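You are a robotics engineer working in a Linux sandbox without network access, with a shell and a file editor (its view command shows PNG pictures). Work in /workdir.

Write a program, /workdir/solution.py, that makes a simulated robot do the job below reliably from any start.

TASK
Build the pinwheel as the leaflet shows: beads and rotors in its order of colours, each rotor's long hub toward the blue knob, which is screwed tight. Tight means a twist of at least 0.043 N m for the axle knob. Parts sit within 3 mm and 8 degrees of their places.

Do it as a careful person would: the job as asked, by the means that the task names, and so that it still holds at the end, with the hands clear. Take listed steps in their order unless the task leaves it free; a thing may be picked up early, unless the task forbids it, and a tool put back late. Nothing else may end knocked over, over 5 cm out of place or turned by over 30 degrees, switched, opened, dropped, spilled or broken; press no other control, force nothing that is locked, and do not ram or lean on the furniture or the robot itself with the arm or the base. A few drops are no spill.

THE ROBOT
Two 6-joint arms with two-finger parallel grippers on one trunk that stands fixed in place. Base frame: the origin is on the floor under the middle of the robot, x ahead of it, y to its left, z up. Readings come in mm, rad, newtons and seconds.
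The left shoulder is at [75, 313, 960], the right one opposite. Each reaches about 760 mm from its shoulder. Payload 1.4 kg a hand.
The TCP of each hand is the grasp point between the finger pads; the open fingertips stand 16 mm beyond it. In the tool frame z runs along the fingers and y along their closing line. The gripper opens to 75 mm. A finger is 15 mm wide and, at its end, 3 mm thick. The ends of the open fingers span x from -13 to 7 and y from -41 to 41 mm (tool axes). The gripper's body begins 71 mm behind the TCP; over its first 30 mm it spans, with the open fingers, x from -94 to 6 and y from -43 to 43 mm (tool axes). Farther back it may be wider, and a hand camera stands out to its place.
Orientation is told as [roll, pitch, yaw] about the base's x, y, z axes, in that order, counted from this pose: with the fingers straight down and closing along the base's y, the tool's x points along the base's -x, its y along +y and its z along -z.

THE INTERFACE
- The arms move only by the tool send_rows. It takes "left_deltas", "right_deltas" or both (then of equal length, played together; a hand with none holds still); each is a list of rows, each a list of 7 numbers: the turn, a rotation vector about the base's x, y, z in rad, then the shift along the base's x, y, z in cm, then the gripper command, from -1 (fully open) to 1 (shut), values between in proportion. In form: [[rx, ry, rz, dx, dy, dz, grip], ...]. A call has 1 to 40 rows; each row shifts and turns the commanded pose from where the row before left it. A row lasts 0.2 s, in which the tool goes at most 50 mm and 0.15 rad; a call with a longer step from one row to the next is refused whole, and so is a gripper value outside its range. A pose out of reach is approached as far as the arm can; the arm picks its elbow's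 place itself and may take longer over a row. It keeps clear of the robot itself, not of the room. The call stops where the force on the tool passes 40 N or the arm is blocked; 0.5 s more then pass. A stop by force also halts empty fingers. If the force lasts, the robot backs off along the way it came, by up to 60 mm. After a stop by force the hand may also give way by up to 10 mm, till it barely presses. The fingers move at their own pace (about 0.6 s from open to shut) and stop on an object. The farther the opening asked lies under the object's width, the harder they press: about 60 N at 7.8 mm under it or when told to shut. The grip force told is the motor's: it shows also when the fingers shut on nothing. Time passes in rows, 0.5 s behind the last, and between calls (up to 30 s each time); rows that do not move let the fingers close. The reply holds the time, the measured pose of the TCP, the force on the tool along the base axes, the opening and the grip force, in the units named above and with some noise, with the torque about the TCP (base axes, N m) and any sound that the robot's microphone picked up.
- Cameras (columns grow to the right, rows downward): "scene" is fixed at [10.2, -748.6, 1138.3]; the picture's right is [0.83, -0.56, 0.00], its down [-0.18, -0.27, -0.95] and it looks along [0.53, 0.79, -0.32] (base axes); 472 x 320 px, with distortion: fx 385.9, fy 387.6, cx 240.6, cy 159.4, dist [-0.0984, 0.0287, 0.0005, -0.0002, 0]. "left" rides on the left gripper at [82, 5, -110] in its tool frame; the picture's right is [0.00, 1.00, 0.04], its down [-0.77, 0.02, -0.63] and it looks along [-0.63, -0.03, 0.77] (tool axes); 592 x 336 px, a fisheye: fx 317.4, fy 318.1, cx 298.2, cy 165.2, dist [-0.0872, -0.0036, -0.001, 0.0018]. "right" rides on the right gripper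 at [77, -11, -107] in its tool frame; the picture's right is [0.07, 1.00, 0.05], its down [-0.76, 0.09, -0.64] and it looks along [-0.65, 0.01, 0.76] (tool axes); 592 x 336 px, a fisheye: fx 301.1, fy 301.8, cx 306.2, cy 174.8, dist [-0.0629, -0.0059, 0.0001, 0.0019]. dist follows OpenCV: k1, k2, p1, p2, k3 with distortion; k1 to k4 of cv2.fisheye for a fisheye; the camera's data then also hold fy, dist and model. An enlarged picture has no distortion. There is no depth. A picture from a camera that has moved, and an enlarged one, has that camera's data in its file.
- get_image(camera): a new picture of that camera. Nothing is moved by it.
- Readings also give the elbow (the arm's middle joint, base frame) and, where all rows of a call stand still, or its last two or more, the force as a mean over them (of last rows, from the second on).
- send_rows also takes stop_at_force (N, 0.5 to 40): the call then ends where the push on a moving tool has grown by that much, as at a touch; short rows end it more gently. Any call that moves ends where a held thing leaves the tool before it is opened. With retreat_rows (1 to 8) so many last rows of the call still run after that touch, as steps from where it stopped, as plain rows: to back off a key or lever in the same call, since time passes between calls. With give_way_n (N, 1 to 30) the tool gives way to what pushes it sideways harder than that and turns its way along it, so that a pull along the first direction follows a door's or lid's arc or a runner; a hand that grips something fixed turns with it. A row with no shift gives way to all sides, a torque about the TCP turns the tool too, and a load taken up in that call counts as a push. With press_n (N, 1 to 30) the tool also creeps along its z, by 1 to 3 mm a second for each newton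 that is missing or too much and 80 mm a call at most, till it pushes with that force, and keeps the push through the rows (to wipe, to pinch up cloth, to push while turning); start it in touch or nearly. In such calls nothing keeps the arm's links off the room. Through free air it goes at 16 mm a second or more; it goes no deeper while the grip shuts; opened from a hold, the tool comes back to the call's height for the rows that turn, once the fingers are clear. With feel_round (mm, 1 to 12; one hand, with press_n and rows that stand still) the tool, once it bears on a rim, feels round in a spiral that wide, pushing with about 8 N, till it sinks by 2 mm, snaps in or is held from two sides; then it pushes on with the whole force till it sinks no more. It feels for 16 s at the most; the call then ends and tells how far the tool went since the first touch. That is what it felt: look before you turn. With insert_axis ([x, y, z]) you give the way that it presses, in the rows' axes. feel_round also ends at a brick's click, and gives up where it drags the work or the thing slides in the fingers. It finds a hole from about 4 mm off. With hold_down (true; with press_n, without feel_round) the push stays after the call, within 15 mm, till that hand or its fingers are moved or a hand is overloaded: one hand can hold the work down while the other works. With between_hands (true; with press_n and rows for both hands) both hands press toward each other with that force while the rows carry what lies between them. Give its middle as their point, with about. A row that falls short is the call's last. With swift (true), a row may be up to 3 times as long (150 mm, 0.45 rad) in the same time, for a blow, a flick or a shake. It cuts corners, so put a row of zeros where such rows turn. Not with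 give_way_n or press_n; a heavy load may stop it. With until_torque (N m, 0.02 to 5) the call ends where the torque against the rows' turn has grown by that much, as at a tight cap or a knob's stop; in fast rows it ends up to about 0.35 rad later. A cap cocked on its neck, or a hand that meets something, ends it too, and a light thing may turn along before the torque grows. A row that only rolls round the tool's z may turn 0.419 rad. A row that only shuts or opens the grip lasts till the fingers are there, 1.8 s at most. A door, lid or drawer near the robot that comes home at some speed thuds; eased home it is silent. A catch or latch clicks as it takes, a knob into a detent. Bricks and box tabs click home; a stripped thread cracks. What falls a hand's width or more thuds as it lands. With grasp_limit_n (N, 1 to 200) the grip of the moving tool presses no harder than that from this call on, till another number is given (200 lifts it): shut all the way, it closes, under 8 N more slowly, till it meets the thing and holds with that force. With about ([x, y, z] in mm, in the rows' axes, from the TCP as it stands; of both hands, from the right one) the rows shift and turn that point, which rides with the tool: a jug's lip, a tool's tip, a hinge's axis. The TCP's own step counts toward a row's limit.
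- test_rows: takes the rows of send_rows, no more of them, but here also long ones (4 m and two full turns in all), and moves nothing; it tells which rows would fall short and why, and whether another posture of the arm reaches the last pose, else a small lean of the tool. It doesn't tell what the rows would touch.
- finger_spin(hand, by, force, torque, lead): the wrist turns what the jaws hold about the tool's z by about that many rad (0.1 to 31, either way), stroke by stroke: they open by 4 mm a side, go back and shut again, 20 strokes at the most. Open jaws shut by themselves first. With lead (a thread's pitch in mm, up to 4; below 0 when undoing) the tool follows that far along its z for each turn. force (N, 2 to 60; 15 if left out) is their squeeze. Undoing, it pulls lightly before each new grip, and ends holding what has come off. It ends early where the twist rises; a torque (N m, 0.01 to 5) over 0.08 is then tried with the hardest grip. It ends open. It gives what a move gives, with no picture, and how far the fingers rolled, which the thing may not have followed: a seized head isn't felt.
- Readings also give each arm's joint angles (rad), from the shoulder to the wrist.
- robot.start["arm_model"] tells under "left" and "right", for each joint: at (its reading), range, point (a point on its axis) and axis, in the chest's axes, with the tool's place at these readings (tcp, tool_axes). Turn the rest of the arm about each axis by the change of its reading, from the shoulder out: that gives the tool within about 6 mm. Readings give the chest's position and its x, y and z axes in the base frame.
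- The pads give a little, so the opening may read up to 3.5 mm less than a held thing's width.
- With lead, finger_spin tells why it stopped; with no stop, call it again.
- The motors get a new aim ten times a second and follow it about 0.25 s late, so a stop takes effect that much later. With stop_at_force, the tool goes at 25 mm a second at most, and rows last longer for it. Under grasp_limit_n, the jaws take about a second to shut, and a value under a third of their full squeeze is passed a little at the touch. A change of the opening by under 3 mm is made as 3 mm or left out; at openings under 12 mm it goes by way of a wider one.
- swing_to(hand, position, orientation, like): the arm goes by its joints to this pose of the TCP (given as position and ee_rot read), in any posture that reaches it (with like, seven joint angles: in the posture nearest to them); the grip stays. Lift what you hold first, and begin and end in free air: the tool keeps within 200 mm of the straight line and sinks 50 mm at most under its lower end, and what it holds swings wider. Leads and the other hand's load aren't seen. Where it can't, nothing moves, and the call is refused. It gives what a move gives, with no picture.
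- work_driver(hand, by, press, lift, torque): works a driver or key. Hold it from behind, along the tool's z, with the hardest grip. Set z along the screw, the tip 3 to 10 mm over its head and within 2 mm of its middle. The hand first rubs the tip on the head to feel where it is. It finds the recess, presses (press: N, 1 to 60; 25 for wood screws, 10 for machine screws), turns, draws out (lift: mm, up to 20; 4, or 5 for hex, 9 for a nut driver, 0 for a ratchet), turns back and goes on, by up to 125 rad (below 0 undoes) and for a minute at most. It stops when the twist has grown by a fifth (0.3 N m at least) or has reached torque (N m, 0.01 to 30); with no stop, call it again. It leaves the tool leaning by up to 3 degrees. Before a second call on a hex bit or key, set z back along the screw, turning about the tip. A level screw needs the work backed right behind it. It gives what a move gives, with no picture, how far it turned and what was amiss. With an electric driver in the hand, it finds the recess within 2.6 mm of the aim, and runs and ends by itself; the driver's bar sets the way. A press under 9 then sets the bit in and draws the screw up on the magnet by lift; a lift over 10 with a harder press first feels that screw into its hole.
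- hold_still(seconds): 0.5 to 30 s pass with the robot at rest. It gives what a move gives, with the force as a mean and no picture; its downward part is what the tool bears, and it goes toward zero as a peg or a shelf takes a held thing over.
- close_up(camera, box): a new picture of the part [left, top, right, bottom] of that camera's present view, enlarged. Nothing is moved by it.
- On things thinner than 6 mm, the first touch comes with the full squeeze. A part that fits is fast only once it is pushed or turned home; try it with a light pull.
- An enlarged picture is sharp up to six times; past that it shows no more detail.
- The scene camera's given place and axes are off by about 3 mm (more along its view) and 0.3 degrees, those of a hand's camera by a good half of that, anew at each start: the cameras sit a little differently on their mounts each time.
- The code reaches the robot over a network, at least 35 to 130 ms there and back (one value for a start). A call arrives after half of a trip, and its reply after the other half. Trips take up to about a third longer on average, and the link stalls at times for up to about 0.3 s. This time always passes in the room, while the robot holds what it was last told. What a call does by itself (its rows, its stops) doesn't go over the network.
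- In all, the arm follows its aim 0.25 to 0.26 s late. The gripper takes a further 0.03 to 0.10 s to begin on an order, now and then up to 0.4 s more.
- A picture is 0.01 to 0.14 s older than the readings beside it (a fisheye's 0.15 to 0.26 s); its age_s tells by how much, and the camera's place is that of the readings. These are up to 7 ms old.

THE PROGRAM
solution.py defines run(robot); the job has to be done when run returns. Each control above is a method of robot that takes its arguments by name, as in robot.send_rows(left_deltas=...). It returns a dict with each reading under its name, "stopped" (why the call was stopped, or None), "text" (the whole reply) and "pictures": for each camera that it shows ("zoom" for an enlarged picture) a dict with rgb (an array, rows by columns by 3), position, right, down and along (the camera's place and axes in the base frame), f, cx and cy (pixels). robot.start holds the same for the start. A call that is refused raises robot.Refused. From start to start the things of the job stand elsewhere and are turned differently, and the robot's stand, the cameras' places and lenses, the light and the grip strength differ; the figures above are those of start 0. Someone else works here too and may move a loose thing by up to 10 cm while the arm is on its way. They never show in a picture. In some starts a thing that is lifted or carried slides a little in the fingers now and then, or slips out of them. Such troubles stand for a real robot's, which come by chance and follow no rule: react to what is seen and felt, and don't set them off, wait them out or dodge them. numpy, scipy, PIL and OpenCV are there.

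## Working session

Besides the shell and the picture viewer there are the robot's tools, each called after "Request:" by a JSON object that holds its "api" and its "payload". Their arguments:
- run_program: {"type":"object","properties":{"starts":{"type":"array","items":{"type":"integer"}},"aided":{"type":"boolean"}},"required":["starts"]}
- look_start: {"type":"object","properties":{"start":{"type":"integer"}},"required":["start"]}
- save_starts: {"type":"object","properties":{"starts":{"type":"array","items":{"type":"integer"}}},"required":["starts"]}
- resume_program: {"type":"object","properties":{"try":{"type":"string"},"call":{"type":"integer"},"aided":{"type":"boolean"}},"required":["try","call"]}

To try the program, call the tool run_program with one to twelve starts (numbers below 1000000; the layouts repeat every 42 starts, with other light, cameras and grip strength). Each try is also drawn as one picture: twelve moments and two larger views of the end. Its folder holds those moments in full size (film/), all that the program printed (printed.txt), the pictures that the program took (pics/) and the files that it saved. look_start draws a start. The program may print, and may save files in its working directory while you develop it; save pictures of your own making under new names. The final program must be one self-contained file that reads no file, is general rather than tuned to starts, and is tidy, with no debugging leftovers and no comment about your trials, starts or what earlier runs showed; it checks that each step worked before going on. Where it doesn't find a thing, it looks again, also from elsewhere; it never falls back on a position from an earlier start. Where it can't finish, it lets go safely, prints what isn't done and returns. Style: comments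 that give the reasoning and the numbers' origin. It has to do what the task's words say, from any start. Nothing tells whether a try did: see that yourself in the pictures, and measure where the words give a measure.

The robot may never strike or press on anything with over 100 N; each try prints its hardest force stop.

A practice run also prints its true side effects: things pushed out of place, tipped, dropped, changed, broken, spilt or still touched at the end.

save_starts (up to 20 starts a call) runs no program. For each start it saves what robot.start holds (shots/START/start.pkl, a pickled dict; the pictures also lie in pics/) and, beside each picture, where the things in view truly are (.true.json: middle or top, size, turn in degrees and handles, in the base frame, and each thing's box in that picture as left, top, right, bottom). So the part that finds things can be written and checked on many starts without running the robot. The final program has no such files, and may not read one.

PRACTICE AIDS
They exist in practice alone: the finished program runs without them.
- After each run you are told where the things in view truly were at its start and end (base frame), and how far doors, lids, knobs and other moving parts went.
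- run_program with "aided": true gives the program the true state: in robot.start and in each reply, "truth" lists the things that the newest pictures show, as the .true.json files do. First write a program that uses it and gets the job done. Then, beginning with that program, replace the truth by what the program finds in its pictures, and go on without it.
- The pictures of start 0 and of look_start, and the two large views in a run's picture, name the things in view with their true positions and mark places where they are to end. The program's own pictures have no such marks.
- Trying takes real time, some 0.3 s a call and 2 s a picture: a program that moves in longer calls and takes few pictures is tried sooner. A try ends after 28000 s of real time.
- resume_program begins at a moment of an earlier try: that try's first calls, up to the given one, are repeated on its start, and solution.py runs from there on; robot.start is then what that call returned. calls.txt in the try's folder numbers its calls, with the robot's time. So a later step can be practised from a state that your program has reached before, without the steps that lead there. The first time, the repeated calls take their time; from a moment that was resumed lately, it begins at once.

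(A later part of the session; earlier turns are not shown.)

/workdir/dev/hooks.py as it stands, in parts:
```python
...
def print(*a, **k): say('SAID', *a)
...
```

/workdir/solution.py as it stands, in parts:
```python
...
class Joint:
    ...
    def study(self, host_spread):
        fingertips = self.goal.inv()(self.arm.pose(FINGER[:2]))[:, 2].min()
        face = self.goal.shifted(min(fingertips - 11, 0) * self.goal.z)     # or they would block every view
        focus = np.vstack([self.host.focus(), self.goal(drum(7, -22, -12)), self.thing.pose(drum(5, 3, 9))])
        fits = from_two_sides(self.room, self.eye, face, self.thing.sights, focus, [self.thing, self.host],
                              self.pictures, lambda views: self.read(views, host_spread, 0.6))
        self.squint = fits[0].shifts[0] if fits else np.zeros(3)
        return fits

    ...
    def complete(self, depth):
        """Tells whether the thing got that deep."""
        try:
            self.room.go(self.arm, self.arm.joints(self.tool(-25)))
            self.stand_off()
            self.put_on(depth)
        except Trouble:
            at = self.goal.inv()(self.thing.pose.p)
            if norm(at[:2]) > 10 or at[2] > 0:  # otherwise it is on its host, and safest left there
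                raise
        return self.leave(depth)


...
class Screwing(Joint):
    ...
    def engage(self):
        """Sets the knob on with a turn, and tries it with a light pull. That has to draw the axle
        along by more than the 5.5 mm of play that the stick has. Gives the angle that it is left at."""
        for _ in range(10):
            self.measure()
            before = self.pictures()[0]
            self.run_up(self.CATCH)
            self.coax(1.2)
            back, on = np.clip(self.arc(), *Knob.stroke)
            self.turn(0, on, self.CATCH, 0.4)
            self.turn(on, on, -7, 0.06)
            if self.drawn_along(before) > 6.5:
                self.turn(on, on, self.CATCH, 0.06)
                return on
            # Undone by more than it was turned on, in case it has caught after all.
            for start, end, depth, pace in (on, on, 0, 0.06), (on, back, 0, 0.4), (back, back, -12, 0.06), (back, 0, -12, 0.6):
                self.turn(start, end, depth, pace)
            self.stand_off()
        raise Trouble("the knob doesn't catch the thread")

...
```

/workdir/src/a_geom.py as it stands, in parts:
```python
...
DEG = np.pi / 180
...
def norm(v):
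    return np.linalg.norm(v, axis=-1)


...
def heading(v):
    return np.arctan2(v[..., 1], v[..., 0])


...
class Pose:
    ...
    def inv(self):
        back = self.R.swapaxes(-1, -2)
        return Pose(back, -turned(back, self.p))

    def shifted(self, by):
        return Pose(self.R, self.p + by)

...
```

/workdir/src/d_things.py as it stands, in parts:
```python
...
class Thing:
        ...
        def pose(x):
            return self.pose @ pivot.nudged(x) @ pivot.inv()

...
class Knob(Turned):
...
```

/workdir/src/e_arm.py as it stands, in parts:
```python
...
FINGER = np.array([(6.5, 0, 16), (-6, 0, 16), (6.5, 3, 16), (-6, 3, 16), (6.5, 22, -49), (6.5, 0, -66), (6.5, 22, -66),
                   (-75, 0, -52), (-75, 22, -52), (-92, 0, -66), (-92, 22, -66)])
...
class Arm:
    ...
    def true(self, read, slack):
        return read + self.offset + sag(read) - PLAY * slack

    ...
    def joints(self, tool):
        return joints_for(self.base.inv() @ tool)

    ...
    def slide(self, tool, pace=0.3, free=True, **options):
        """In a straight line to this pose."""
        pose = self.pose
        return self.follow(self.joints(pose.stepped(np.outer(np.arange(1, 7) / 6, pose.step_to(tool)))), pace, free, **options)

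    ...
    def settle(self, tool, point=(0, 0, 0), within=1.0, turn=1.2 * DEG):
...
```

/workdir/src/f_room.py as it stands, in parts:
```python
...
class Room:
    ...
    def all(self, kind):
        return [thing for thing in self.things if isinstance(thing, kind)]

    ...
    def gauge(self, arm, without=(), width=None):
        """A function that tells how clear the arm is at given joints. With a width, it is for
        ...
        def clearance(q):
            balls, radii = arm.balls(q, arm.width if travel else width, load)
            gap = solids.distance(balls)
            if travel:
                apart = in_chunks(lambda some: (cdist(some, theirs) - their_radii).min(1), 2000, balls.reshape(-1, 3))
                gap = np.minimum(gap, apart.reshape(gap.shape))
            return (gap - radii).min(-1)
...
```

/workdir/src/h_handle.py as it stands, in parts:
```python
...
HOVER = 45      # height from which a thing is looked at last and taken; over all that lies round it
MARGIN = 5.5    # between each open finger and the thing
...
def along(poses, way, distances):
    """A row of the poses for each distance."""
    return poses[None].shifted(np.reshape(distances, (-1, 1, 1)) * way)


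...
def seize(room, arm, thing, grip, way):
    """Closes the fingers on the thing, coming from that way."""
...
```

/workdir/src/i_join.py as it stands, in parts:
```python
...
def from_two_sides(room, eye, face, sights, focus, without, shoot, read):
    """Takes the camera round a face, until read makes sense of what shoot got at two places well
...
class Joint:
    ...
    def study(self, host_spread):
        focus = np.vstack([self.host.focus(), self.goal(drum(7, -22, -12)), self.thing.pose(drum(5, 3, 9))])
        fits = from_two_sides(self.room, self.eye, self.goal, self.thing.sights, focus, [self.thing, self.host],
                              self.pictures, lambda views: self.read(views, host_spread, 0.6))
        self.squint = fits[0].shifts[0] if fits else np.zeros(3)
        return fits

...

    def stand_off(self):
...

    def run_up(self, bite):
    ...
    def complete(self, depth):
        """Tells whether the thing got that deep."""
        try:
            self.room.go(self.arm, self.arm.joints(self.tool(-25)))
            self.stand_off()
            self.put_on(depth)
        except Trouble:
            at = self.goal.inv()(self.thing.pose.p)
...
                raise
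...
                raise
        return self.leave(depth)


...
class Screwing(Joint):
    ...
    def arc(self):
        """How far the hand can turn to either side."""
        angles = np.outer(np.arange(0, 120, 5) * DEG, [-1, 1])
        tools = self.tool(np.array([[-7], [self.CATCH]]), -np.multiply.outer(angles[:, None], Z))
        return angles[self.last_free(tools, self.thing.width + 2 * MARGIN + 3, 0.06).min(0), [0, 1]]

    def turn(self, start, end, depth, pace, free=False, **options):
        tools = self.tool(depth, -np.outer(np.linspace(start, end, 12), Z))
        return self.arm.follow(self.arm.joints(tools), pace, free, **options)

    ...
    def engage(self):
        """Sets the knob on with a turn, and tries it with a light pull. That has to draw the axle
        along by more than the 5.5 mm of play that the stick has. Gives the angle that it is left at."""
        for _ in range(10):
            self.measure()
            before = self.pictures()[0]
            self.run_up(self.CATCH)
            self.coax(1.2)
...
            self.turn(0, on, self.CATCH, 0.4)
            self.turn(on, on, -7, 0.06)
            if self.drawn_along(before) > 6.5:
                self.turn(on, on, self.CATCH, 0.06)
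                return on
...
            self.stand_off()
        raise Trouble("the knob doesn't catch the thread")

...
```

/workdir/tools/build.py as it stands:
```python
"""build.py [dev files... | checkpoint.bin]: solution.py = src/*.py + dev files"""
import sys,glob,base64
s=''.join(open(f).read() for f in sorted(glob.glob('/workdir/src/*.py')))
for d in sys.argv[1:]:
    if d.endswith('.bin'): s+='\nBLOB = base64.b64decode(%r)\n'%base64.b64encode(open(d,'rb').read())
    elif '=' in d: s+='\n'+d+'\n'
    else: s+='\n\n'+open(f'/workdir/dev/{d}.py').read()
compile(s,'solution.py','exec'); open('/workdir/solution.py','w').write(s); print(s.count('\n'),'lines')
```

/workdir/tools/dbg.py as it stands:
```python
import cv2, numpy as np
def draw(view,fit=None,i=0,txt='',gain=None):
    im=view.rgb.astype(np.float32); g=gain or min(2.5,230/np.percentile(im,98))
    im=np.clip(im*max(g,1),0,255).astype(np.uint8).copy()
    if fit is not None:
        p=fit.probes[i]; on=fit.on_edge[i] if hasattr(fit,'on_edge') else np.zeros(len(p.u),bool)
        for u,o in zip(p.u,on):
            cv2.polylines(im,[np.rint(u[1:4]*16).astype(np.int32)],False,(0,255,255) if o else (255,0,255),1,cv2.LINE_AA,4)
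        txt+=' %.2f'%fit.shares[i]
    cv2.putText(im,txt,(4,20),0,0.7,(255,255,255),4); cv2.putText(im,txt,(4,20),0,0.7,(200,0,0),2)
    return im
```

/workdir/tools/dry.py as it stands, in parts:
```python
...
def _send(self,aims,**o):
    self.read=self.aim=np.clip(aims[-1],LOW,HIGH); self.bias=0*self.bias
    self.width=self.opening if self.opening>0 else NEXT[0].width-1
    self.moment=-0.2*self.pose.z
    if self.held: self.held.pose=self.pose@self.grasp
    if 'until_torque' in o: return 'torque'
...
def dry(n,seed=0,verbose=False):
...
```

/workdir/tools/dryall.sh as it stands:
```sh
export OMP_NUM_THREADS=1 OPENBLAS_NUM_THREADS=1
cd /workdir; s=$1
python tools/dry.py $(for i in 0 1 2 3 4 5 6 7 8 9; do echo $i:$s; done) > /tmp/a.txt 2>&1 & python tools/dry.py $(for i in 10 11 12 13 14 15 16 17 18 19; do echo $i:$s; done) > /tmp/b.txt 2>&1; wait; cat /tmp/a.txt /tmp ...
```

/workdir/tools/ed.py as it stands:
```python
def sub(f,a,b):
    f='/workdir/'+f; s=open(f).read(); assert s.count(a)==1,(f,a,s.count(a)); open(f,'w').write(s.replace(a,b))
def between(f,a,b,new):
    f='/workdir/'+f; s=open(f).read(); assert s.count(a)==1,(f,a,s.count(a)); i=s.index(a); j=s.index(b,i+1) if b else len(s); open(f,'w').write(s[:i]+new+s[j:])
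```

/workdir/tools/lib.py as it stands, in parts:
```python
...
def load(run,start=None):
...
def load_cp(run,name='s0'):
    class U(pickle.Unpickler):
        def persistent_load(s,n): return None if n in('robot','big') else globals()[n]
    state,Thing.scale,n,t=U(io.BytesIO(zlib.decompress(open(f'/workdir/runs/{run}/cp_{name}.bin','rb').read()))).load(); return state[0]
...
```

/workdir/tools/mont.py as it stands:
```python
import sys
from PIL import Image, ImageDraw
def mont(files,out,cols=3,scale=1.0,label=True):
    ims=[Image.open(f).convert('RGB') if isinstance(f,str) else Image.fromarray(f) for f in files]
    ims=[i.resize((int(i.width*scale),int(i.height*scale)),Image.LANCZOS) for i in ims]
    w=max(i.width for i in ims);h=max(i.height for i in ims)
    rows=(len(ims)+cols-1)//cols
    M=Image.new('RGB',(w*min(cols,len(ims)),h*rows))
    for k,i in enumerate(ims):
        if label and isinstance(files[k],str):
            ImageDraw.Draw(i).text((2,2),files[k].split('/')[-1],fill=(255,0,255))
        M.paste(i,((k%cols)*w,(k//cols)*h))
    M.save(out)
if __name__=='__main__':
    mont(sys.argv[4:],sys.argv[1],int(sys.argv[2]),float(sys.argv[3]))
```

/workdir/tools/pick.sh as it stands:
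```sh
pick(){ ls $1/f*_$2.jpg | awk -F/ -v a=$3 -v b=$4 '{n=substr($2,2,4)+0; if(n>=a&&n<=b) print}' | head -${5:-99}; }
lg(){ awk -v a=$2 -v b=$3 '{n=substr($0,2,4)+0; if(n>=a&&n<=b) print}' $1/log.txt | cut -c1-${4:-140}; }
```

View /tmp/m.jpg

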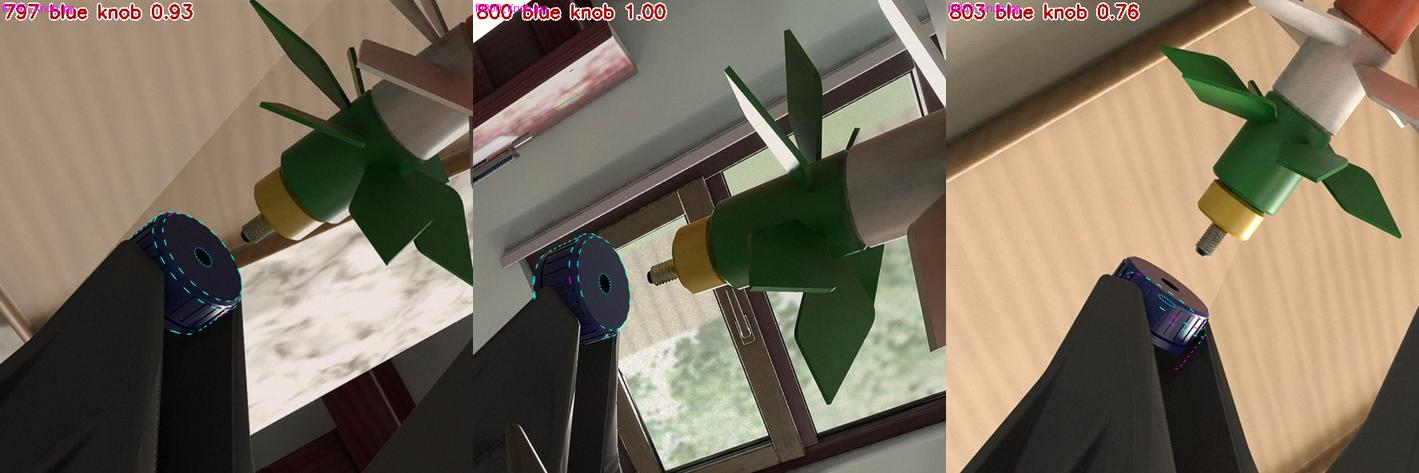

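```bash
cd /workdir && cat > /tmp/e7.py <<'EOF'
exec(open('/workdir/tools/ed.py').read())
f='src/i_join.py'
sub(f, """        fingertips = self.goal.inv()(self.arm.pose(FINGER[:2]))[:, 2].min()
        face = self.goal.shifted(min(fingertips - 11, 0) * self.goal.z)     # or they would block every view
""", "")
sub(f, "from_two_sides(self.room, self.eye, face, self.thing.sights,", "from_two_sides(self.room, self.eye, self.goal, self.thing.sights,")
sub(f, """    def stand_off(self):
        self.arm.slide(self.tool(-9), 0.08, False)  # slowly, so that a tilted host doesn't fall back with a jolt
        self.arm.settle(self.tool(-9), self.arm.grasp.p, 2.5)
""", '''    def stand_off(self):
        """Leaves a gap before the mouth that the camera can look into past thing and fingertips."""
        tool = self.tool(min(-9, self.arm.grasp.inv()(FINGER[:2])[:, 2].min() - 12))
        self.arm.slide(tool, 0.08, False)   # slowly, so that a tilted host doesn't fall back with a jolt
        self.arm.settle(tool, self.arm.grasp.p, 2.5)
''')
sub(f, """            if norm(at[:2]) > 10 or at[2] > 0:  # otherwise it is on its host, and safest left there
                raise
""", """            if norm(at[:2]) > 10 or at[2] > 25:
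                raise
            if at[2] > 0:   # otherwise it is on its host, and safest left there
                self.arm.slide(self.tool(-25))
                raise
""")
sub(f, """            back, on = np.clip(self.arc(), *Knob.stroke)
""", """            on = min(self.arc()[1], Knob.stroke[1])
""")
sub(f, """            # Undone by more than it was turned on, in case it has caught after all.
            for start, end, depth, pace in (on, on, 0, 0.06), (on, back, 0, 0.4), (back, back, -12, 0.06), (back, 0, -12, 0.6):
                self.turn(start, end, depth, pace)
""", """            self.turn(on, 0, -12, 0.6)  # well clear, since a mere touch might make it catch unnoticed
""")
EOF
python /tmp/e7.py; cat src/h_handle.py; python - <<'EOF'
exec(open('/workdir/tools/lib.py').read())
run='053_start91'
L=pickle.load(open(f'/workdir/runs/{run}/log.pkl','rb')); room=load_cp(run,'s9')
print(room.table,[ (t.pose.p,heading(t.pose.x)/DEG) for t in room.all(Tray)])
for n,side,st,aim,read,w in L['wrench']:
    if 604<=n<=640 or 720<=n<=729:
        arm=getattr(room,side); T=arm.tool(arm.true(read,0*read)); print(n,side[0],int(st),read,(1000*(aim-read)).round(),T(16*Z).round(1),T.y.round(1),w[:3].round())
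EOF
```

```text
# ---------------------------------------------------------------- picking and putting

HOVER = 45      # height from which a thing is looked at last and taken; over all that lies round it
MARGIN = 5.5    # between each open finger and the thing
DETOUR = 2.5    # as much strain as it is worth to put a thing down and take it anew


def strain(room, arm, thing, grips, places):
    """For each grip and each column of places, how hard it is for the arm to hold the thing at all
    of that column: near the end of a joint's range, stretched out or close to something.
    Infinite where it can't."""
    clearance = room.gauge(arm, [thing], thing.width + 2 * MARGIN)
    q = arm.joints(places[:, None] @ grips[:, None])
    leeway = arm.leeway(q).min(0)
    cost = np.where(leeway > 0.03, 0.02 / leeway ** 2 + 3 * np.clip(1.1 - q[..., 2].min(0), 0, 1), np.inf)
    for at in q:
        fine = np.isfinite(cost)
        if fine.any():
            gap = clearance(at[fine])
            # The balls stand up to 4 mm proud of the real hand, so a slight overlap is a last resort.
            cost[fine] += np.where(gap > -4, 4 / np.maximum(gap, 1) + 3 * np.maximum(1 - gap, 0), np.inf)
    return cost


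def along(poses, way, distances):
    """A row of the poses for each distance."""
    return poses[None].shifted(np.reshape(distances, (-1, 1, 1)) * way)


class Choice:
    """Per arm and grip, the easiest column of the places: its strain and its first pose."""

    def __init__(self, room, thing, places):
        self.grips, dislike = thing.grips()
        cost = np.array([strain(room, arm, thing, self.grips, places) for arm in room.arms])
        self.cost, self.poses = cost.min(2) + dislike / 2, places[0, cost.argmin(2)]

    @classmethod
    def lying(cls, room, thing, pose, drawback=0.0):
        choice = cls(room, thing, along(thing.alike(pose), Z, [0, HOVER]))
        choice.cost += drawback
        return choice

    def to(self, other):
        return (self.cost + other.cost).min()


def free_spots(room, thing):
    """Poses all over the table in which the thing could lie, each the roomiest for 60 mm round,
    and what speaks against each."""
    n = 6000
    places = np.c_[RANDOM.uniform(215, 560, n), RANDOM.uniform(-450, 450, n), np.zeros(n)]
    places[:, 2] = room.floor(places)
    poses = Pose(rot(Z, RANDOM.uniform(-np.pi, np.pi, n)), places) @ thing.resting()
    # The table's edge isn't known, but there is table all over between the things on it.
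    table = Solids([hull(np.vstack([t.points() * [1, 1, 0] + z * Z for t in room.all((Tray, Foot)) for z in (0, 2000)]))])
    poses = poses[table.distance(poses(thing.pose.inv()(thing.focus()))).max(1) < -10]
    others = Solids([s for t in room.things if t is not thing for s in t.solids()])
    points = outline_points(thing, poses)
    points[..., 2] = room.table + 8     # a level at which rims and rests are met
    gap, spots = others.distance(points).min(1), []
    while gap.max() > 6:
        i = gap.argmax()
        spots.append((poses[i], max(25 - gap[i], 0) / 10))
        gap[norm(poses.p - poses.p[i]) < 60] = 0
    return spots


def look_at(room, arm, thing, wider=1):
    """Corrects the thing's pose by a close-up from where the camera is, if that shows it."""
    views = [room.picture(arm, thing.focus(), [thing], 18 * wider)]
    fit = thing.fit(views, np.multiply(thing.lying_spread, [wider, wider, 1, 1, 1, wider]))
    if thing.is_seen(fit, views):
        thing.pose = fit.pose
        return True
    return False


def seize(room, arm, thing, grip, way):
    """Closes the fingers on the thing, coming from that way."""
    tool = thing.pose @ grip
    if norm(arm.pose.p - tool.p - way) > 15:
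        room.go(arm, arm.joints(tool.shifted(way)))
    arm.grip(thing.width + 2 * MARGIN)
    arm.slide(tool.shifted(25 * unit(way)))
    arm.settle(tool.shifted(25 * unit(way)), 16 * Z, 1.5)
    arm.slide(tool, 0.2, False)
    for _ in range(2):
        if norm(arm.pose(16 * Z) - tool(16 * Z)) > 1.2:
            arm.nudge(16 * Z, tool(16 * Z), free=False)
    arm.grip(0, grasp_limit_n=thing.squeeze)
    if not -4.5 < arm.width - thing.width < 1.5:    # the pads give by up to 3.5 mm
        arm.grip(max(arm.width, thing.width) + 2 * MARGIN)
        arm.slide(tool.shifted(way), free=False)
        raise Lost(f"the fingers missed the {thing}")
    arm.held, arm.grasp = thing, arm.pose.inv() @ thing.pose
    arm.grasp = arm.grasp.shifted(-Y * (arm.grasp @ grip).p[1])     # the jaws have centred it


def pick(room, thing, here, there):
    """Takes the thing in the way that suits both choices best. Gives the arm, and the pose there."""
    best = np.unravel_index((here.cost + there.cost).argmin(), here.cost.shape)
    arm, grip, thing.pose = room.arms[best[0]], here.grips[best[1]], here.poses[best]
    room.make_way(arm)
    arm.opening = 60
    hover = (thing.pose @ grip).shifted(HOVER * Z)
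    hidden = Solids(room.solids([thing])).hide((hover @ arm.mount).p, thing.focus()).mean() > 0.3
    for from_above, wider in (hidden, 1), (True, 2.5):
        if not (from_above and room.look_from(arm, thing.focus(), Z, 0.25, 170, [thing])):
            room.go(arm, arm.joints(hover))
        if look_at(room, arm, thing, wider):
            break
    else:
        raise Lost(f"the {thing} isn't where it was")
    seize(room, arm, thing, grip, HOVER * Z)
    arm.slide((thing.pose @ grip).shifted(HOVER * Z), free=False)
    return arm, there.poses[best]


def let_go(arm, thing, way):
    arm.held = None
    arm.grip(thing.width + 2 * MARGIN)
    arm.slide(arm.pose.shifted(way), 0.4, False)


def put(room, arm, pose):
    thing, tool = arm.held, pose @ arm.grasp.inv()
    room.go(arm, arm.joints(tool.shifted(HOVER * Z)))
    arm.slide(tool, 0.2, False)
    let_go(arm, thing, HOVER * Z)
    thing.pose = pose


def fetch(room, thing, there):
    """Gives the arm that holds the thing in a grip with which it can take it there. Where no grip
    suits both ends well, the thing is first moved to a spot from which one does."""
    here = Choice.lying(room, thing, thing.pose)
    if here.to(there) > here.cost.min() + there.cost.min() + DETOUR:
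        spots = [Choice.lying(room, thing, *spot) for spot in free_spots(room, thing)]
        spot = min(spots, key=lambda s: here.to(s) + s.to(there), default=here)
        if spot.to(there) + here.to(spot) - here.cost.min() < here.to(there) - 0.5:
            put(room, *pick(room, thing, here, spot))
            here = spot
    if not np.isfinite(here.to(there)):
        raise NoWay(f"no grip suits the {thing}")
    return pick(room, thing, here, there)[0]
740.1546603620106 [(array([453.48, 194.01, 739.16]), np.float64(8.895202573889543)), (array([ 541.72, -306.33,  739.96]), np.float64(-0.8924980415663486))]
604 l 0 [ 0.3   0.    1.47  1.33 -0.01 -0.01] [  3. -14.  19.   0. -19.  15.] [ 347.5  390.3 1051.1] [-0.3  1.   0. ] [ 4. -0.  2.]
605 r 0 [ 0.83  0.74  1.6   0.33  0.54 -0.74] [  5.  12. -21.   2.   9. -13.] [350.3 117.4 796.3] [-1.  -0.2 -0. ] [-3. -2.  0.]
607 r 0 [ 0.83  0.74  1.6   0.31  0.54 -0.74] [  3.  13. -26.  17.   9.  -9.] [350.6 119.5 796.4] [-1.  -0.2 -0. ] [-2. -2.  1.]
608 r 0 [ 0.83  0.79  1.59  0.27  0.54 -0.74] [ 3.  5. -7. -3.  7.  2.] [352.4 121.2 775.5] [-1.  -0.2 -0. ] [-4. -4.  2.]
609 r 0 [ 0.83  0.79  1.61  0.27  0.54 -0.74] [ 0. -3. -8. 11. -2.  0.] [348.5 119.2 772.9] [-1.  -0.2  0. ] [ 3.  3. -1.]
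610 r 0 [ 0.83  0.79  1.6   0.27  0.54 -0.74] [  1.  -5. -11.   9.   0.   1.] [352.2 118.5 774. ] [-1.  -0.2 -0. ] [ 1.  0. -2.]
611 r 0 [ 0.83  0.84  1.62  0.2   0.54 -0.74] [  0.  10. -12.   4.   8.  -0.] [351.3 119.5 751.3] [-1.  -0.2 -0. ] [-3. -3.  2.]
612 r 0 [ 0.83  0.84  1.63  0.19  0.54 -0.74] [ -2.   9. -18.  12.  -0.  -1.] [348.7 118.1 749.3] [-1.  -0.2  0. ] [3. 2. 2.]
613 r 0 [ 0.83  0.84  1.62  0.19  0.54 -0.74] [ -1.   7. -13.  10.  -1.   1.] [350.5 119.5 750.5] [-1.  -0.2 -0. ] [-2. -3.  1.]
614 r 0 [ 0.83  0.84  1.62  0.2   0.54 -0.74] [ 2.  7. -8.  5. -1. -2.] [352.  119.6 751.6] [-1.  -0.2 -0. ] [-3. -4.  1.]
615 r 0 [ 0.83  0.84  1.62  0.2   0.54 -0.74] [ 1.  8. -8.  4. -1. -2.] [351.9 119.6 751.9] [-1.  -0.2 -0. ] [-1.  0.  0.]
616 r 0 [ 0.83  0.75  1.58  0.33  0.55 -0.74] [  1.  -4. -13.  27.   9. -14.] [352.  118.2 794.5] [-1.  -0.2  0. ] [-1.  0. -3.]
617 r 0 [-0.3  -0.01  1.49  1.33 -0.03  0.03] [ -2.   6. -14.  19.  -3.  11.] [ 347.6 -390.1 1050.2] [ 0.3  1.  -0. ] [ 1.  0. -2.]
618 l 0 [-0.25  0.38  1.55  1.45  0.08 -0.45] [ -1.   1.  -2.  13.  10. -13.] [320.9 230.8 931.5] [-0.2  1.   0.2] [-0.  0.  1.]
620 l 0 [-0.84  0.64  1.4   1.25  0.51  0.48] [-1.  4. -2. -4. 13. 13.] [375.6 106.8 899.7] [0.9 0.1 0.4] [-2.  4.  0.]
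622 l 0 [-0.34  0.43  1.62  1.02  0.22  0.94] [  7. -12.  13. -16. -17.  21.] [430.1 249.3 896.5] [0.9 0.3 0.2] [ 4. -2.  0.]
624 l 0 [-0.41  0.22  1.73  1.12 -0.47 -1.57] [ -0.  -4.  -2.  11. -12. -14.] [325.2  51.8 963.1] [-0.9  0.4 -0.1] [ 4. -1.  1.]
626 l 0 [-0.11  0.86  1.56  0.95 -0.94 -0.22] [  4.  10.  -6.   2. -15.  24.] [385.3 112.3 822.9] [-0.3  0.6 -0.7] [-1.  0.  2.]
628 l 0 [-0.65  0.71  1.52  0.96  0.14 -0.52] [ 1. -7. -0. -6. 13. -8.] [360.1  81.  798.7] [0.1 1.  0.2] [ 2. -2. -1.]
630 l 0 [-0.47  0.6   1.75  0.81 -0.03 -0.65] [  3. -10.  10. -15. -15. -14.] [354.5 118.  791.5] [-0.2  1.  -0. ] [ 3. -1. -1.]
632 l 0 [-0.46  0.6   1.76  0.81 -0.04 -0.66] [ -1.  -8.   5. -10.  -8.  -8.] [354.4 117.8 791.3] [-0.2  1.  -0. ] [-2.  0. -1.]
633 l 0 [-0.47  0.64  1.78  0.74 -0.03 -0.66] [ 1.  6. -1. -5.  6. -7.] [353.3 116.3 771.5] [-0.2  1.  -0. ] [-0. -0.  2.]
634 l 0 [-0.48  0.68  1.79  0.7  -0.04 -0.66] [  1.  18.   9. -42.  -9.   9.] [350.2 115.7 753.9] [-0.2  1.   0. ] [ 1.  2. 20.]
635 l 0 [-0.47  0.7   1.76  0.73 -0.05 -0.66] [ -1.  17.   2. -28.  10.  -1.] [350.8 116.8 753.9] [-0.2  1.   0. ] [-2.  2. 17.]
636 l 0 [-0.46  0.73  1.73  0.77 -0.07 -0.66] [ -0.  13.   7. -31.  11.   2.] [350.6 116.7 753.7] [-0.2  1.   0. ] [-0.  2. 14.]
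637 l 0 [-0.46  0.73  1.73  0.77 -0.07 -0.66] [ -1.  11.   9. -34.  15.   0.] [350.1 116.6 753.8] [-0.2  1.   0. ] [ 1.  2. 15.]
638 l 0 [-0.46  0.72  1.72  0.78 -0.08 -0.66] [ -3.  15.  10. -41.  19.  -0.] [350.1 116.4 755.8] [-0.2  1.   0. ] [0. 1. 1.]
639 l 0 [-0.47  0.6   1.75  0.83 -0.03 -0.66] [-2. -7.  5.  1.  8. -8.] [350.4 118.4 792.5] [-0.2  1.   0. ] [ 4. -1. -1.]
640 l 0 [-0.89  0.28  1.7   1.33  0.   -1.  ] [ -3.  -8.   1.  12.  11. -11.] [208.3  63.5 918.5] [-0.1  1.   0.1] [ 2. -2. -0.]
720 l 0 [-0.5   0.62  1.73  0.83 -0.03 -0.69] [  2.  -8.   6.   0. -14.  -9.] [351.5 107.6 791.2] [-0.2  1.   0. ] [ 3. -1. -1.]
722 l 0 [-0.49  0.62  1.73  0.83 -0.04 -0.69] [ -2.  -7.   4.   1.  -4. -10.] [351.2 107.1 791.6] [-0.2  1.   0. ] [ 2. -1. -0.]
723 l 0 [-0.5   0.66  1.74  0.76 -0.03 -0.69] [ -1.  -1.  10. -17.   7.   4.] [356.5 104.3 771.1] [-0.2  1.  -0. ] [0. 0. 2.]
724 l 0 [-0.5   0.66  1.75  0.75 -0.03 -0.69] [-1. -9.  7. -2.  1.  2.] [354.5 104.  770.8] [-0.2  1.  -0. ] [ 4. -1. -1.]
725 l 0 [-0.5   0.72  1.77  0.67 -0.03 -0.69] [  1.  -0.   5.  -9. -11.   3.] [355.3 103.4 745.7] [-0.2  1.  -0. ] [-3.  1.  2.]
726 l 0 [-0.5   0.71  1.77  0.67 -0.04 -0.69] [ -1. -11.   9.  -0.   5.   1.] [355.1 103.4 745.8] [-0.2  1.  -0. ] [ 4. -3. -0.]
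727 l 0 [-0.5   0.71  1.77  0.67 -0.04 -0.69] [  3. -11.  10.  -4.  -0.   2.] [355.1 104.1 746.2] [-0.2  1.  -0. ] [ 4. -2. -2.]
728 l 0 [-0.5   0.71  1.77  0.67 -0.04 -0.69] [  2. -10.   8.  -4.  -2.   2.] [354.9 105.  746. ] [-0.2  1.  -0. ] [ 3. -3.  0.]
729 l 0 [-0.5   0.62  1.72  0.82 -0.03 -0.69] [-2. -8. -2.  9.  7.  8.] [354.1 106.7 791.1] [-0.2  1.   0. ] [ 0. -1. -2.]
```

```bash
cd /workdir && sed -n '/^class Tray/,/^class /p' src/d_things.py; cd runs; python ../tools/mont.py /tmp/m.jpg 4 0.55 $(ls 053_start91/f0{606,631,653,676,699,721,629,627}_Spacer.jpg 2>/dev/null); source ../tools/pick.sh; lg 053_start86 495 540
```

```text
class Tray(Thing):
    """Its origin is on the table. It isn't part of the kit, and has its own size."""
    scale, raised, swell = 1.0, 0.0, 0.03
    height, floor, wall = 15.0, 5.0, 6.5
    span, spans = 140.0, range(116, 170, 8)     # half its width
    lying_spread, turns = (4, 4, 1, 0, 0, 0.025), np.arange(-45, 45, 3) * DEG

    def marks(self):
        return [(*border(self.span, self.span, self.height, 10, 10, 10), (0, 0.5, 1))]

    def edges(self, pose, eye):
        """Fits settle 1.5 mm inside the rim's outer face."""
        return cuboid(pose, self.span - 1.5, self.height, 0.5, eye, (0, 0.5, 1), across=20, up=1)

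    def holds(self, points):
        return np.abs(self.pose.inv()(points)[..., :2]).max(-1) < self.span

    def bodies(self):
        rim = corners((self.span - self.wall, -self.span, 0), (self.span, self.span, self.height))
        return [rim @ rot(Z, k * np.pi / 2) for k in range(4)]


class StickTray(Tray):
[502 1105]   inspected green rotor 43.578056667491495 [ -1.7  -0.5 -43.6] want 42.8
[502 1105] CHECKPOINT s9
[514 1129] SAID the fingers missed the yellow spacer; starting that step afresh
[527 1161] found again yellow spacer [226.8  97.6 738.3] z[ -0.   0. 100.] was [226.2 100.6 738.2] z[  0.  -0. 100.]
[536 1183] picked yellow spacer right [-6.7  0.  17.6] [ 0.6  0.  -0.8] w 13.5 15.4 cost 21.6
```

View /tmp/m.jpg

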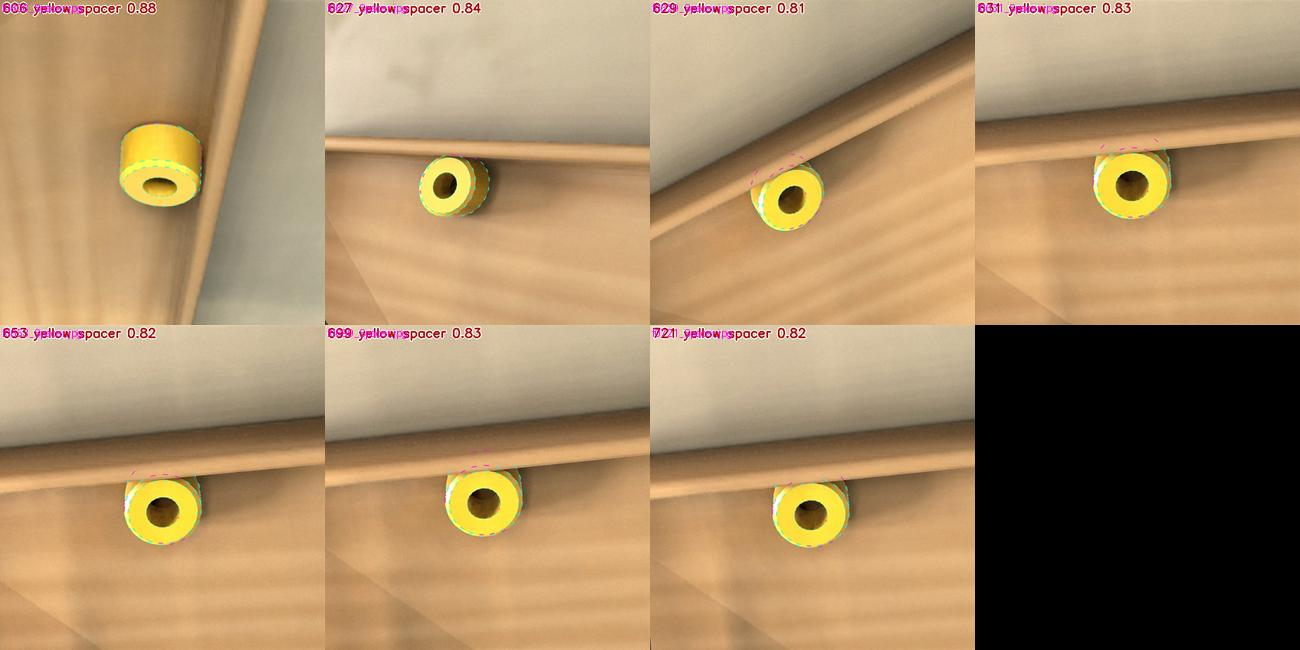

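```bash
cd /workdir && sed -n '/^class StickTray/,/^class /p' src/d_things.py; cat src/j_survey.py; cat > /tmp/rim.py <<'EOF'
exec(open('/workdir/tools/lib.py').read())
for d in sorted(glob.glob('/workdir/runs/053*')):
    run=d.split('/')[-1]; room=load_cp(run,'s9'); n=int(run.split('start')[1])
    tr=room.all(Tray); print(run,[(type(t).__name__,round(float(t.span),1),t.pose.p.round(1)) for t in tr], round(Thing.scale,3))
room=load_cp('053_start91','s9'); t=room.all(Tray)[0]
print(t.pose.inv()(np.array([[350.7,115.2,745],[354,116.8,745],[354,104,745]])), t.span)
EOF
python /tmp/rim.py
```

```text
class StickTray(Tray):
    def bodies(self):
        """It also has a fork for the axle and two rests for the stick."""
        rests = (-0.15, -0.2, 10, 20), (0.48, -0.7, 15, 12), (-0.46, -0.7, 15, 12)
        return super().bodies() + [corners((-4, -half, 0), (4, half, top)) + self.span * (x * X + y * Y) for x, y, half, top in rests]


class Leaflet(Thing):


# ---------------------------------------------------------------- finding things

def overview(room, arm, low, high):
    """Pictures that between them show that part of the table, from near and from above where the arm can."""
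    points = RANDOM.uniform([*low, room.table + 10], [*high, room.table + 10], (250, 3))
    q = RANDOM.uniform([-1.3, -0.4, 0.9, 0.7, -0.6, -1.9], [1.3, 1.0, 2.0, 1.45, 0.6, 1.9], (2500, 6))
    q = q[np.abs((arm.tool(q) @ arm.mount).p[:, 2] - room.table - 340) < 70]
    q = q[room.gauge(arm)(q) > 35]
    camera = arm.tool(q) @ arm.mount
    seen = camera.inv()(points)
    shown = arm.sees(seen, 20) & (unit(seen)[..., 2] > 0.65)
    # A spot is shown the better the more pixels it gets; 1 is straight down from 400 mm.
    quality = shown * np.minimum(400 ** 2 * (camera.p[:, 2:] - room.table) / norm(seen) ** 3, 1)
    need, stops, views = np.ones(len(points)), [], []
    while len(stops) < 7 and (need ** 2).mean() > 0.015:
        best = (quality @ need ** 2).argmax()
        need *= 1 - 0.75 * quality[best]
        stops.append(q[best])
        quality[best] = 0
    while stops:
        if room.go_to_first(arm, [stops.pop(int(norm(stops - arm.q).argmin()))]) is not None:
            views.append(room.picture(arm, without=room.things))
    return views


def side_of(room, arm):
    """Two corners of the arm's side of the table, from the foot to the end of its reach."""
    x, y, _ = room.all(Foot)[0].pose.p
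    out = y + arm.outward * 620
    return np.array([(170, min(y, out)), (x + 310, max(y, out))])


def try_places(room, thing, flat, count):
    """The free places at which the map shows the thing best; it is given the size seen there."""
    found = []
    for span in thing.spans:
        thing.span = span
        found += [(score, span, pose) for score, pose in flat.matches(thing.marks(), thing.turns, room.table + thing.raised)]
    others = Solids([s for t in room.things if t is not thing and not isinstance(t, Tray) for s in t.solids()])
    found = [f for f in sorted(found, key=lambda f: -f[0]) if f[0] > 0.3 and others.distance(f[2].p + 10 * Z) > 0
             and (thing.raised or room.floor(f[2].p) == room.table)]
    for _, thing.span, pose in found[:count]:
        yield Pose(pose.R, [*pose.p[:2], room.floor(pose.p) if thing.raised else room.table])


def find_large(room, thing, flat):
    """For things that the overview shows well enough."""
    for thing.pose in try_places(room, thing, flat, 4):
        fit = thing.fit(flat.views[-7:], thing.lying_spread, 1.0)
        if fit.share > 0.6:
            thing.pose, thing.span = fit.pose, thing.span and thing.span * (1 + fit.x[6])
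            return True
    return False


def fit_lying(thing, place, views):
    """The best fit among the ways that it may lie in at this place, and the place that this implies."""
    fits = []
    for lie in thing.lies():
        thing.pose = place @ lie
        fits.append((thing.fit(views, np.multiply(thing.lying_spread, 2), 0.7), lie))
    fit, lie = max(fits, key=lambda pair: pair[0].score)
    found = fit.pose @ lie.inv()
    return fit, Pose(rot(Z, heading(found.x)), [*found.p[:2], place.p[2]])


def find_part(room, arm, thing, flat):
    """A place counts if the part's outline fits close-ups from two sides."""
    for place in try_places(room, thing, flat, 4):
        thing.pose = place @ thing.lies()[0]
        views, back, focus = [], heading(arm.stand.p - place.p), thing.focus()
        for side in (-1, 1):
            if not room.look_from(arm, focus, direction(back + side, 62 * DEG), 0.25, 190, room.all(Tray) + [thing]):
                break
            views.append(room.picture(arm, focus, [thing], 25))
            fit, place = fit_lying(thing, place, views)
            if not thing.is_seen(fit, views):
                break
        else:
            thing.pose, thing.spans = fit.pose, [thing.span]
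            return True
    return False


def survey(room):
    """Each arm looks over its own side, first for what belongs there, and then for whatever is
    still missing. Large things come first, since bits of them may look like the small ones."""
    colours = "green", "white", "orange"
    left = [Leaflet(Pose()), StickTray(Pose()), Stick(Pose()), *(Bead(Pose(), c) for c in colours), Block(Pose()),
            Spacer(Pose()), Spacer(Pose())]
    right = [left[0], Tray(Pose()), *(Rotor(Pose(), c) for c in colours), Knob(Pose())]
    views = []
    for arm, wanted in zip(room.arms * 3, [left, right] + [left + right[2:], right + left[2:]] * 2):
        wanted = [thing for thing in wanted if thing not in room.things]
        if not wanted:
            continue
        room.make_way(arm)
        low, high = side_of(room, arm)
        fine = Map(overview(room, arm, low, high), low, high, 2)
        views += fine.views
        coarse = Map(views, low - (0, 250), high + (0, 250), 4)
        for thing in wanted:
            if find_part(room, arm, thing, fine) if thing.raised else find_large(room, thing, coarse):
                room.things.append(thing)
            if room.all(Leaflet):
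                room.unknown = [room.layer(35)]
    missing = [str(thing) for thing in left + right[1:] if thing not in room.things]
    if missing:
        raise Trouble("not found: " + ", ".join(missing))


def find_again(room, thing):
    """Looks round the place where it was, and then over the whole table."""
    near = min(room.arms, key=lambda arm: norm(arm.stand.p - thing.pose.p))
    was, middle = thing.pose, thing.points().mean(0)[:2]
    for arm, bounds in [(near, (middle - 190, middle + 190))] + [(arm, side_of(room, arm)) for arm in (near, room.other(near))]:
        room.make_way(arm)
        if find_part(room, arm, thing, Map(overview(room, arm, *bounds), *bounds, 2)):
            return
    thing.pose = was
    raise Trouble(f"the {thing} is nowhere to be seen")


def read_leaflet(room):
    """The colours of the beads from the bottom up, and of the rotors from the block outward."""
    leaflet = room.all(Leaflet)[0]
    spots = leaflet.on_sheet(Leaflet.beads + Leaflet.rotors, leaflet.pose)
    for arm in room.arms * 2:
        room.make_way(arm)
        if not room.look_from(arm, spots, (leaflet.pose @ leaflet.sheet).z, 0.25, 350, [leaflet], 30):
            continue
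        pose = leaflet.fit([room.picture(arm, without=[leaflet])], leaflet.lying_spread).pose
        view, orders = room.picture(arm, spots, margin=25), []
        for places, radius in ((Leaflet.beads, 2.5), (Leaflet.rotors, 4)):
            patches = [leaflet.on_sheet(place + ring(radius, 0)[:, :2], pose) for place in places]
            # Of the three colours, green is the least red and orange the most, by over 0.25 each.
            red = colour_axes(view.sample(view.project(patches)))[..., 1].mean(1)
            if np.diff(np.sort(red)).min() > 0.12:
                orders.append([("green", "white", "orange")[rank] for rank in red.argsort().argsort()])
        if len(orders) == 2:
            return orders
    raise Trouble("the leaflet can't be read")
053_start102 [('StickTray', 129.9, array([447.8, 299.7, 738.5])), ('Tray', 151.1, array([ 538.7, -211.9,  739.5]))] 0.962
053_start51 [('StickTray', 123.7, array([434. , 244.7, 738.7])), ('Tray', 135.5, array([ 456.2, -287.9,  739.4]))] 1.031
053_start57 [('StickTray', 123.0, array([386.5, 138.7, 729.5])), ('Tray', 153.1, array([ 349.7, -395.2,  727.7]))] 1.018
053_start58 [('StickTray', 119.6, array([426.8, 241.9, 740.1])), ('Tray', 155.7, array([ 481.8, -287. ,  737.3]))] 0.985
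053_start61 [('StickTray', 120.6, array([432.3, 238.3, 747.5])), ('Tray', 136.6, array([ 413.6, -298.5,  746.8]))] 0.996
053_start85 [('StickTray', 135.6, array([358.8, 202.2, 742.4])), ('Tray', 156.7, array([ 480.4, -304.4,  741.6]))] 1.022
053_start86 [('StickTray', 140.3, array([373.3, 136.9, 737.3])), ('Tray', 143.2, array([ 435.5, -368.1,  737.5]))] 0.997
053_start87 [('StickTray', 136.0, array([448.8, 179.8, 744.5])), ('Tray', 154.5, array([ 550.5, -326.3,  745. ]))] 0.981
053_start89 [('StickTray', 128.6, array([477.1, 327.8, 732.5])), ('Tray', 152.6, array([ 542.5, -209.9,  732.8]))] 0.987
053_start91 [('StickTray', 125.8, array([453.5, 194. , 739.2])), ('Tray', 139.9, array([ 541.7, -306.3,  740. ]))] 0.977
053_start94 [('StickTray', 137.4, array([357.8, 235.6, 748.7])), ('Tray', 148.9, array([ 468.7, -311.8,  748. ]))] 1.029
053_start95 [('StickTray', 129.9, array([441. , 121.8, 735.6])), ('Tray', 136.1, array([ 469.9, -397.3,  735.2]))] 1.009
[[-113.73  -61.97    5.84]
 [-110.22  -60.9     5.84]
 [-112.2   -73.55    5.84]] 125.80530408802575
```

```bash
cd /workdir && cat > /tmp/e8.py <<'EOF'
exec(open('/workdir/tools/ed.py').read())
f='src/h_handle.py'
sub(f, """    clearance = room.gauge(arm, [thing], thing.width + 2 * MARGIN)
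    q = arm""", """    shut, opened = (room.gauge(arm, [thing], thing.width + 2 * margin) for margin in (0, MARGIN))
    q = arm""")
sub(f, "gap = clearance(at[fine])", "gap = np.minimum(shut(at[fine]), opened(at[fine]))")
sub(f, """    seize(room, arm, thing, grip, HOVER * Z)
""", """    # The pads are wide enough to take a thing a little off their middle, which helps next to a rim.
    grips = along(grip, np.cross(grip.y, thing.pose.R[2]), [0, -2.5, 2.5])[:, 0]
    gaps = room.gauge(arm, [thing], thing.width + 2 * MARGIN)(arm.joints(thing.pose @ grips))
    grip = grips[np.minimum(gaps, 6).argmax()]
    seize(room, arm, thing, grip, HOVER * Z)
""")
sub('tools/dry.py', "self.moment=-0.2*self.pose.z", "self.moment=-0.2*self.pose.z*(self.opening==0)")
EOF
python /tmp/e8.py; sed -n '/^class Pose/,/^def /p' src/a_geom.py; time python tools/dry.py 7 | tail -30 | cut -c1-160
```

```text
class Pose:
    """A frame: its axes (columns of R) and its origin p."""

    def __init__(self, R=np.eye(3), p=(0, 0, 0)):
        stack = np.broadcast_shapes(np.shape(R)[:-2], np.shape(p)[:-1])
        self.R = np.array(np.broadcast_to(R, stack + (3, 3)), float)
        self.p = np.array(np.broadcast_to(p, stack + (3,)), float)

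    def __matmul__(self, other):
        return Pose(self.R @ other.R, turned(self.R, other.p) + self.p)

    def __call__(self, points):
        if np.ndim(points) == 1:
            return turned(self.R, points) + self.p
        return np.asarray(points, float) @ self.R.swapaxes(-1, -2) + self.p[..., None, :]

    def __getitem__(self, i):
        return Pose(self.R[i], self.p[i])

    x = property(lambda self: self.R[..., 0])
    y = property(lambda self: self.R[..., 1])
    z = property(lambda self: self.R[..., 2])

    def inv(self):
        back = self.R.swapaxes(-1, -2)
        return Pose(back, -turned(back, self.p))

    def shifted(self, by):
        return Pose(self.R, self.p + by)

    def nudged(self, d):
        """Shifted by d[:3] and turned by d[3:6], both in its own axes."""
        d = np.asarray(d, float)
        return self @ Pose(rot(d[..., 3:6]), d[..., :3])

    def step_to(self, other):
        """Shift and turn that lead to the other frame, in the outer axes."""
        return np.concatenate([other.p - self.p, rotvec(other.R @ self.R.swapaxes(-1, -2))], -1)

    def stepped(self, d):
        return Pose(rot(d[..., 3:6]) @ self.R, self.p + d[..., :3])


# A solid is a convex body, kept as the planes that bound it.

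def hull(points):
7 0 [587. -46.] ok 41s |sti l3.4 |bea l5.3 |bea r4.9 |bea r3.6 |blo l0.9 r4.2 |spa r5.4 |rot r4.6 |rot r3.6 |rot r3.6 |spa l14.8 r7.0 |kno r1.2 r3.9 arc -75 85
real	0m42.580s
user	1m22.650s
sys	0m0.378s
```

```bash
cd /workdir && bash tools/dryall.sh 1 >/dev/null 2>&1; cut -c1-190 /tmp/dry1.txt; python tools/build.py hooks full
```

```text
0 1 [569.  -8.] ok 37s |sti l1.6 l1.8 |bea l5.7 |bea l4.6 |bea l4.8 |blo l1.1 r4.6 |spa l1.2 r5.4 |rot r4.0 |rot r3.7 |rot r3.8 |spa l3.7 r7.1 |kno r4.2 arc -95 85
1 1 [517. -55.] ok 28s |sti r2.3 |bea l3.6 |bea l3.7 |bea r3.7 |blo r4.6 |spa r5.9 |rot r6.2 |rot r4.3 |rot r4.5 |spa l7.7 |kno r6.1 arc -45 110
2 1 [416. -47.] ok 35s |sti l2.1 |bea l3.5 |bea l3.1 |bea r3.2 |blo l0.9 l3.6 |spa r22.7 |rot r3.3 |rot r3.3 |rot r3.4 |spa l1.9 r6.4 |kno r4.3 arc -35 70
3 1 [480. -96.] ok 32s |sti l2.8 |bea l3.2 |bea l3.2 |bea l3.5 |blo l0.9 r3.5 |spa l1.1 r5.2 |rot r3.7 |rot r3.6 |rot r3.7 |spa r7.0 |kno r3.9 arc -90 70
4 1 [548.  29.] ok 33s |sti l3.9 |bea l3.2 |bea l3.1 |bea l3.1 |blo l0.9 r6.4 |spa l1.3 r5.1 |rot r4.5 |rot r3.1 |rot r3.2 |spa l1.2 r6.8 |kno r6.1 arc -45 110
5 1 [506.  90.] ok 36s |sti l1.1 l1.8 |bea l2.8 |bea l2.8 |bea l2.8 |blo l3.6 |spa l1.2 r5.5 |rot r4.2 |rot r3.7 |rot r3.6 |spa l8.7 |kno r3.1 r4.0 arc -95 75
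6 1 [ 579. -156.] ok 38s |sti r2.5 x |bea l3.6 r3.1 |bea l1.1 r3.3 |bea l0.9 r3.6 |blo l1.8 r4.3 |spa r1.3 r5.2 |rot r3.2 |rot r3.1 |rot r3.2 |spa r7.5 |kno r4.3 arc -65 90
7 1 [548. -43.] ok 28s |sti l1.8 |bea l5.0 |bea r4.0 |bea r3.9 |blo r5.2 |spa l6.9 |rot r4.4 |rot r5.0 |rot r4.5 |spa l21.8 |kno r1.1 r4.4 arc -50 110
8 1 [569. -64.] ok 29s |sti r2.6 |bea l1.1 r3.1 |bea l5.5 |bea l5.3 |blo l0.9 r3.7 |spa l6.6 |rot r4.9 |rot r5.2 |rot r5.3 |spa l7.8 |kno r4.9 arc -85 70
9 1 [524.  28.] ok 38s |sti l1.9 |bea l3.0 |bea l2.9 |bea l2.9 |blo l0.9 r4.0 |spa l1.1 r5.3 |rot r3.1 |rot r3.1 |rot r3.1 |spa l7.0 r6.7 |kno r3.7 arc -70 90
10 1 [537. -45.] ok 31s |sti l2.5 |bea l3.9 |bea l3.5 x |bea l3.7 |blo l0.9 r5.2 |spa l1.4 r5.2 |rot r4.0 |rot r3.3 |rot r3.4 |spa r7.4 |kno r7.8 arc -35 65
11 1 [ 438. -115.] ok 27s |sti r2.3 |bea l6.0 |bea l3.3 |bea r3.5 |blo r1.0 r3.6 |spa r6.5 |rot r3.8 |rot r3.8 |rot r4.1 |spa l8.2 |kno r4.1 arc -85 70
12 1 [395. -14.] ok 33s |sti r2.2 |bea l2.9 |bea l3.1 |bea l2.8 |blo l1.2 r3.5 |spa l7.3 |rot r3.7 |rot r3.8 |rot r3.6 |spa l0.9 l8.4 |kno r1.1 r3.9 arc -90 70
13 1 [ 421. -104.] ok 32s |sti l2.2 |bea l3.7 |bea l3.1 |bea l3.4 |blo l1.0 r3.4 |spa r5.4 |rot r4.7 |rot r3.3 |rot r3.2 |spa r5.1 r6.8 |kno r6.1 arc -35 65
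14 1 [ 484. -106.] ok 28s |sti l3.2 |bea l3.3 |bea r3.4 |bea l3.3 |blo r4.2 |spa l6.9 |rot r3.8 |rot r3.8 |rot r3.7 |spa r7.8 |kno r5.8 arc -85 65
15 1 [501. -52.] ok 33s |sti r1.9 |bea l3.4 |bea l3.6 |bea l3.5 |blo l1.2 l4.4 |spa r6.6 |rot r3.7 |rot r3.8 |rot r3.8 |spa r8.0 |kno r6.8 arc -29 55
16 1 [442.  38.] ok 32s |sti l1.5 |bea l2.7 |bea l2.7 |bea l3.2 x |blo l5.0 |spa l1.1 r5.1 |rot r3.2 |rot r3.1 |rot r3.1 |spa r8.6 |kno r5.1 arc -55 95
no grip suits the brown block; starting that step afresh
17 1 [545. -48.] ok 42s |sti l1.2 l2.3 |bea l3.2 |bea l3.4 |bea l3.3 |blo AGAIN l2.3 r4.7 |spa l1.2 r5.2 |rot r5.4 |rot r3.4 |rot r3.5 |spa l1.4 r7.0 |kno r4.5 r3.8 arc -85 75
18 1 [556.  69.] ok 29s |sti l1.9 |bea l3.3 |bea l3.1 |bea l3.9 |blo l1.7 l6.4 |spa r5.9 |rot r3.3 |rot r3.2 |rot r3.2 |spa r8.2 |kno r5.2 arc -35 65
19 1 [539.  20.] ok 33s |sti l2.3 |bea l3.2 |bea l3.1 |bea l3.1 |blo l1.2 r6.2 |spa r6.8 |rot r3.5 |rot r3.4 |rot r3.6 |spa r8.3 |kno r4.9 arc -35 80
2371 lines
```

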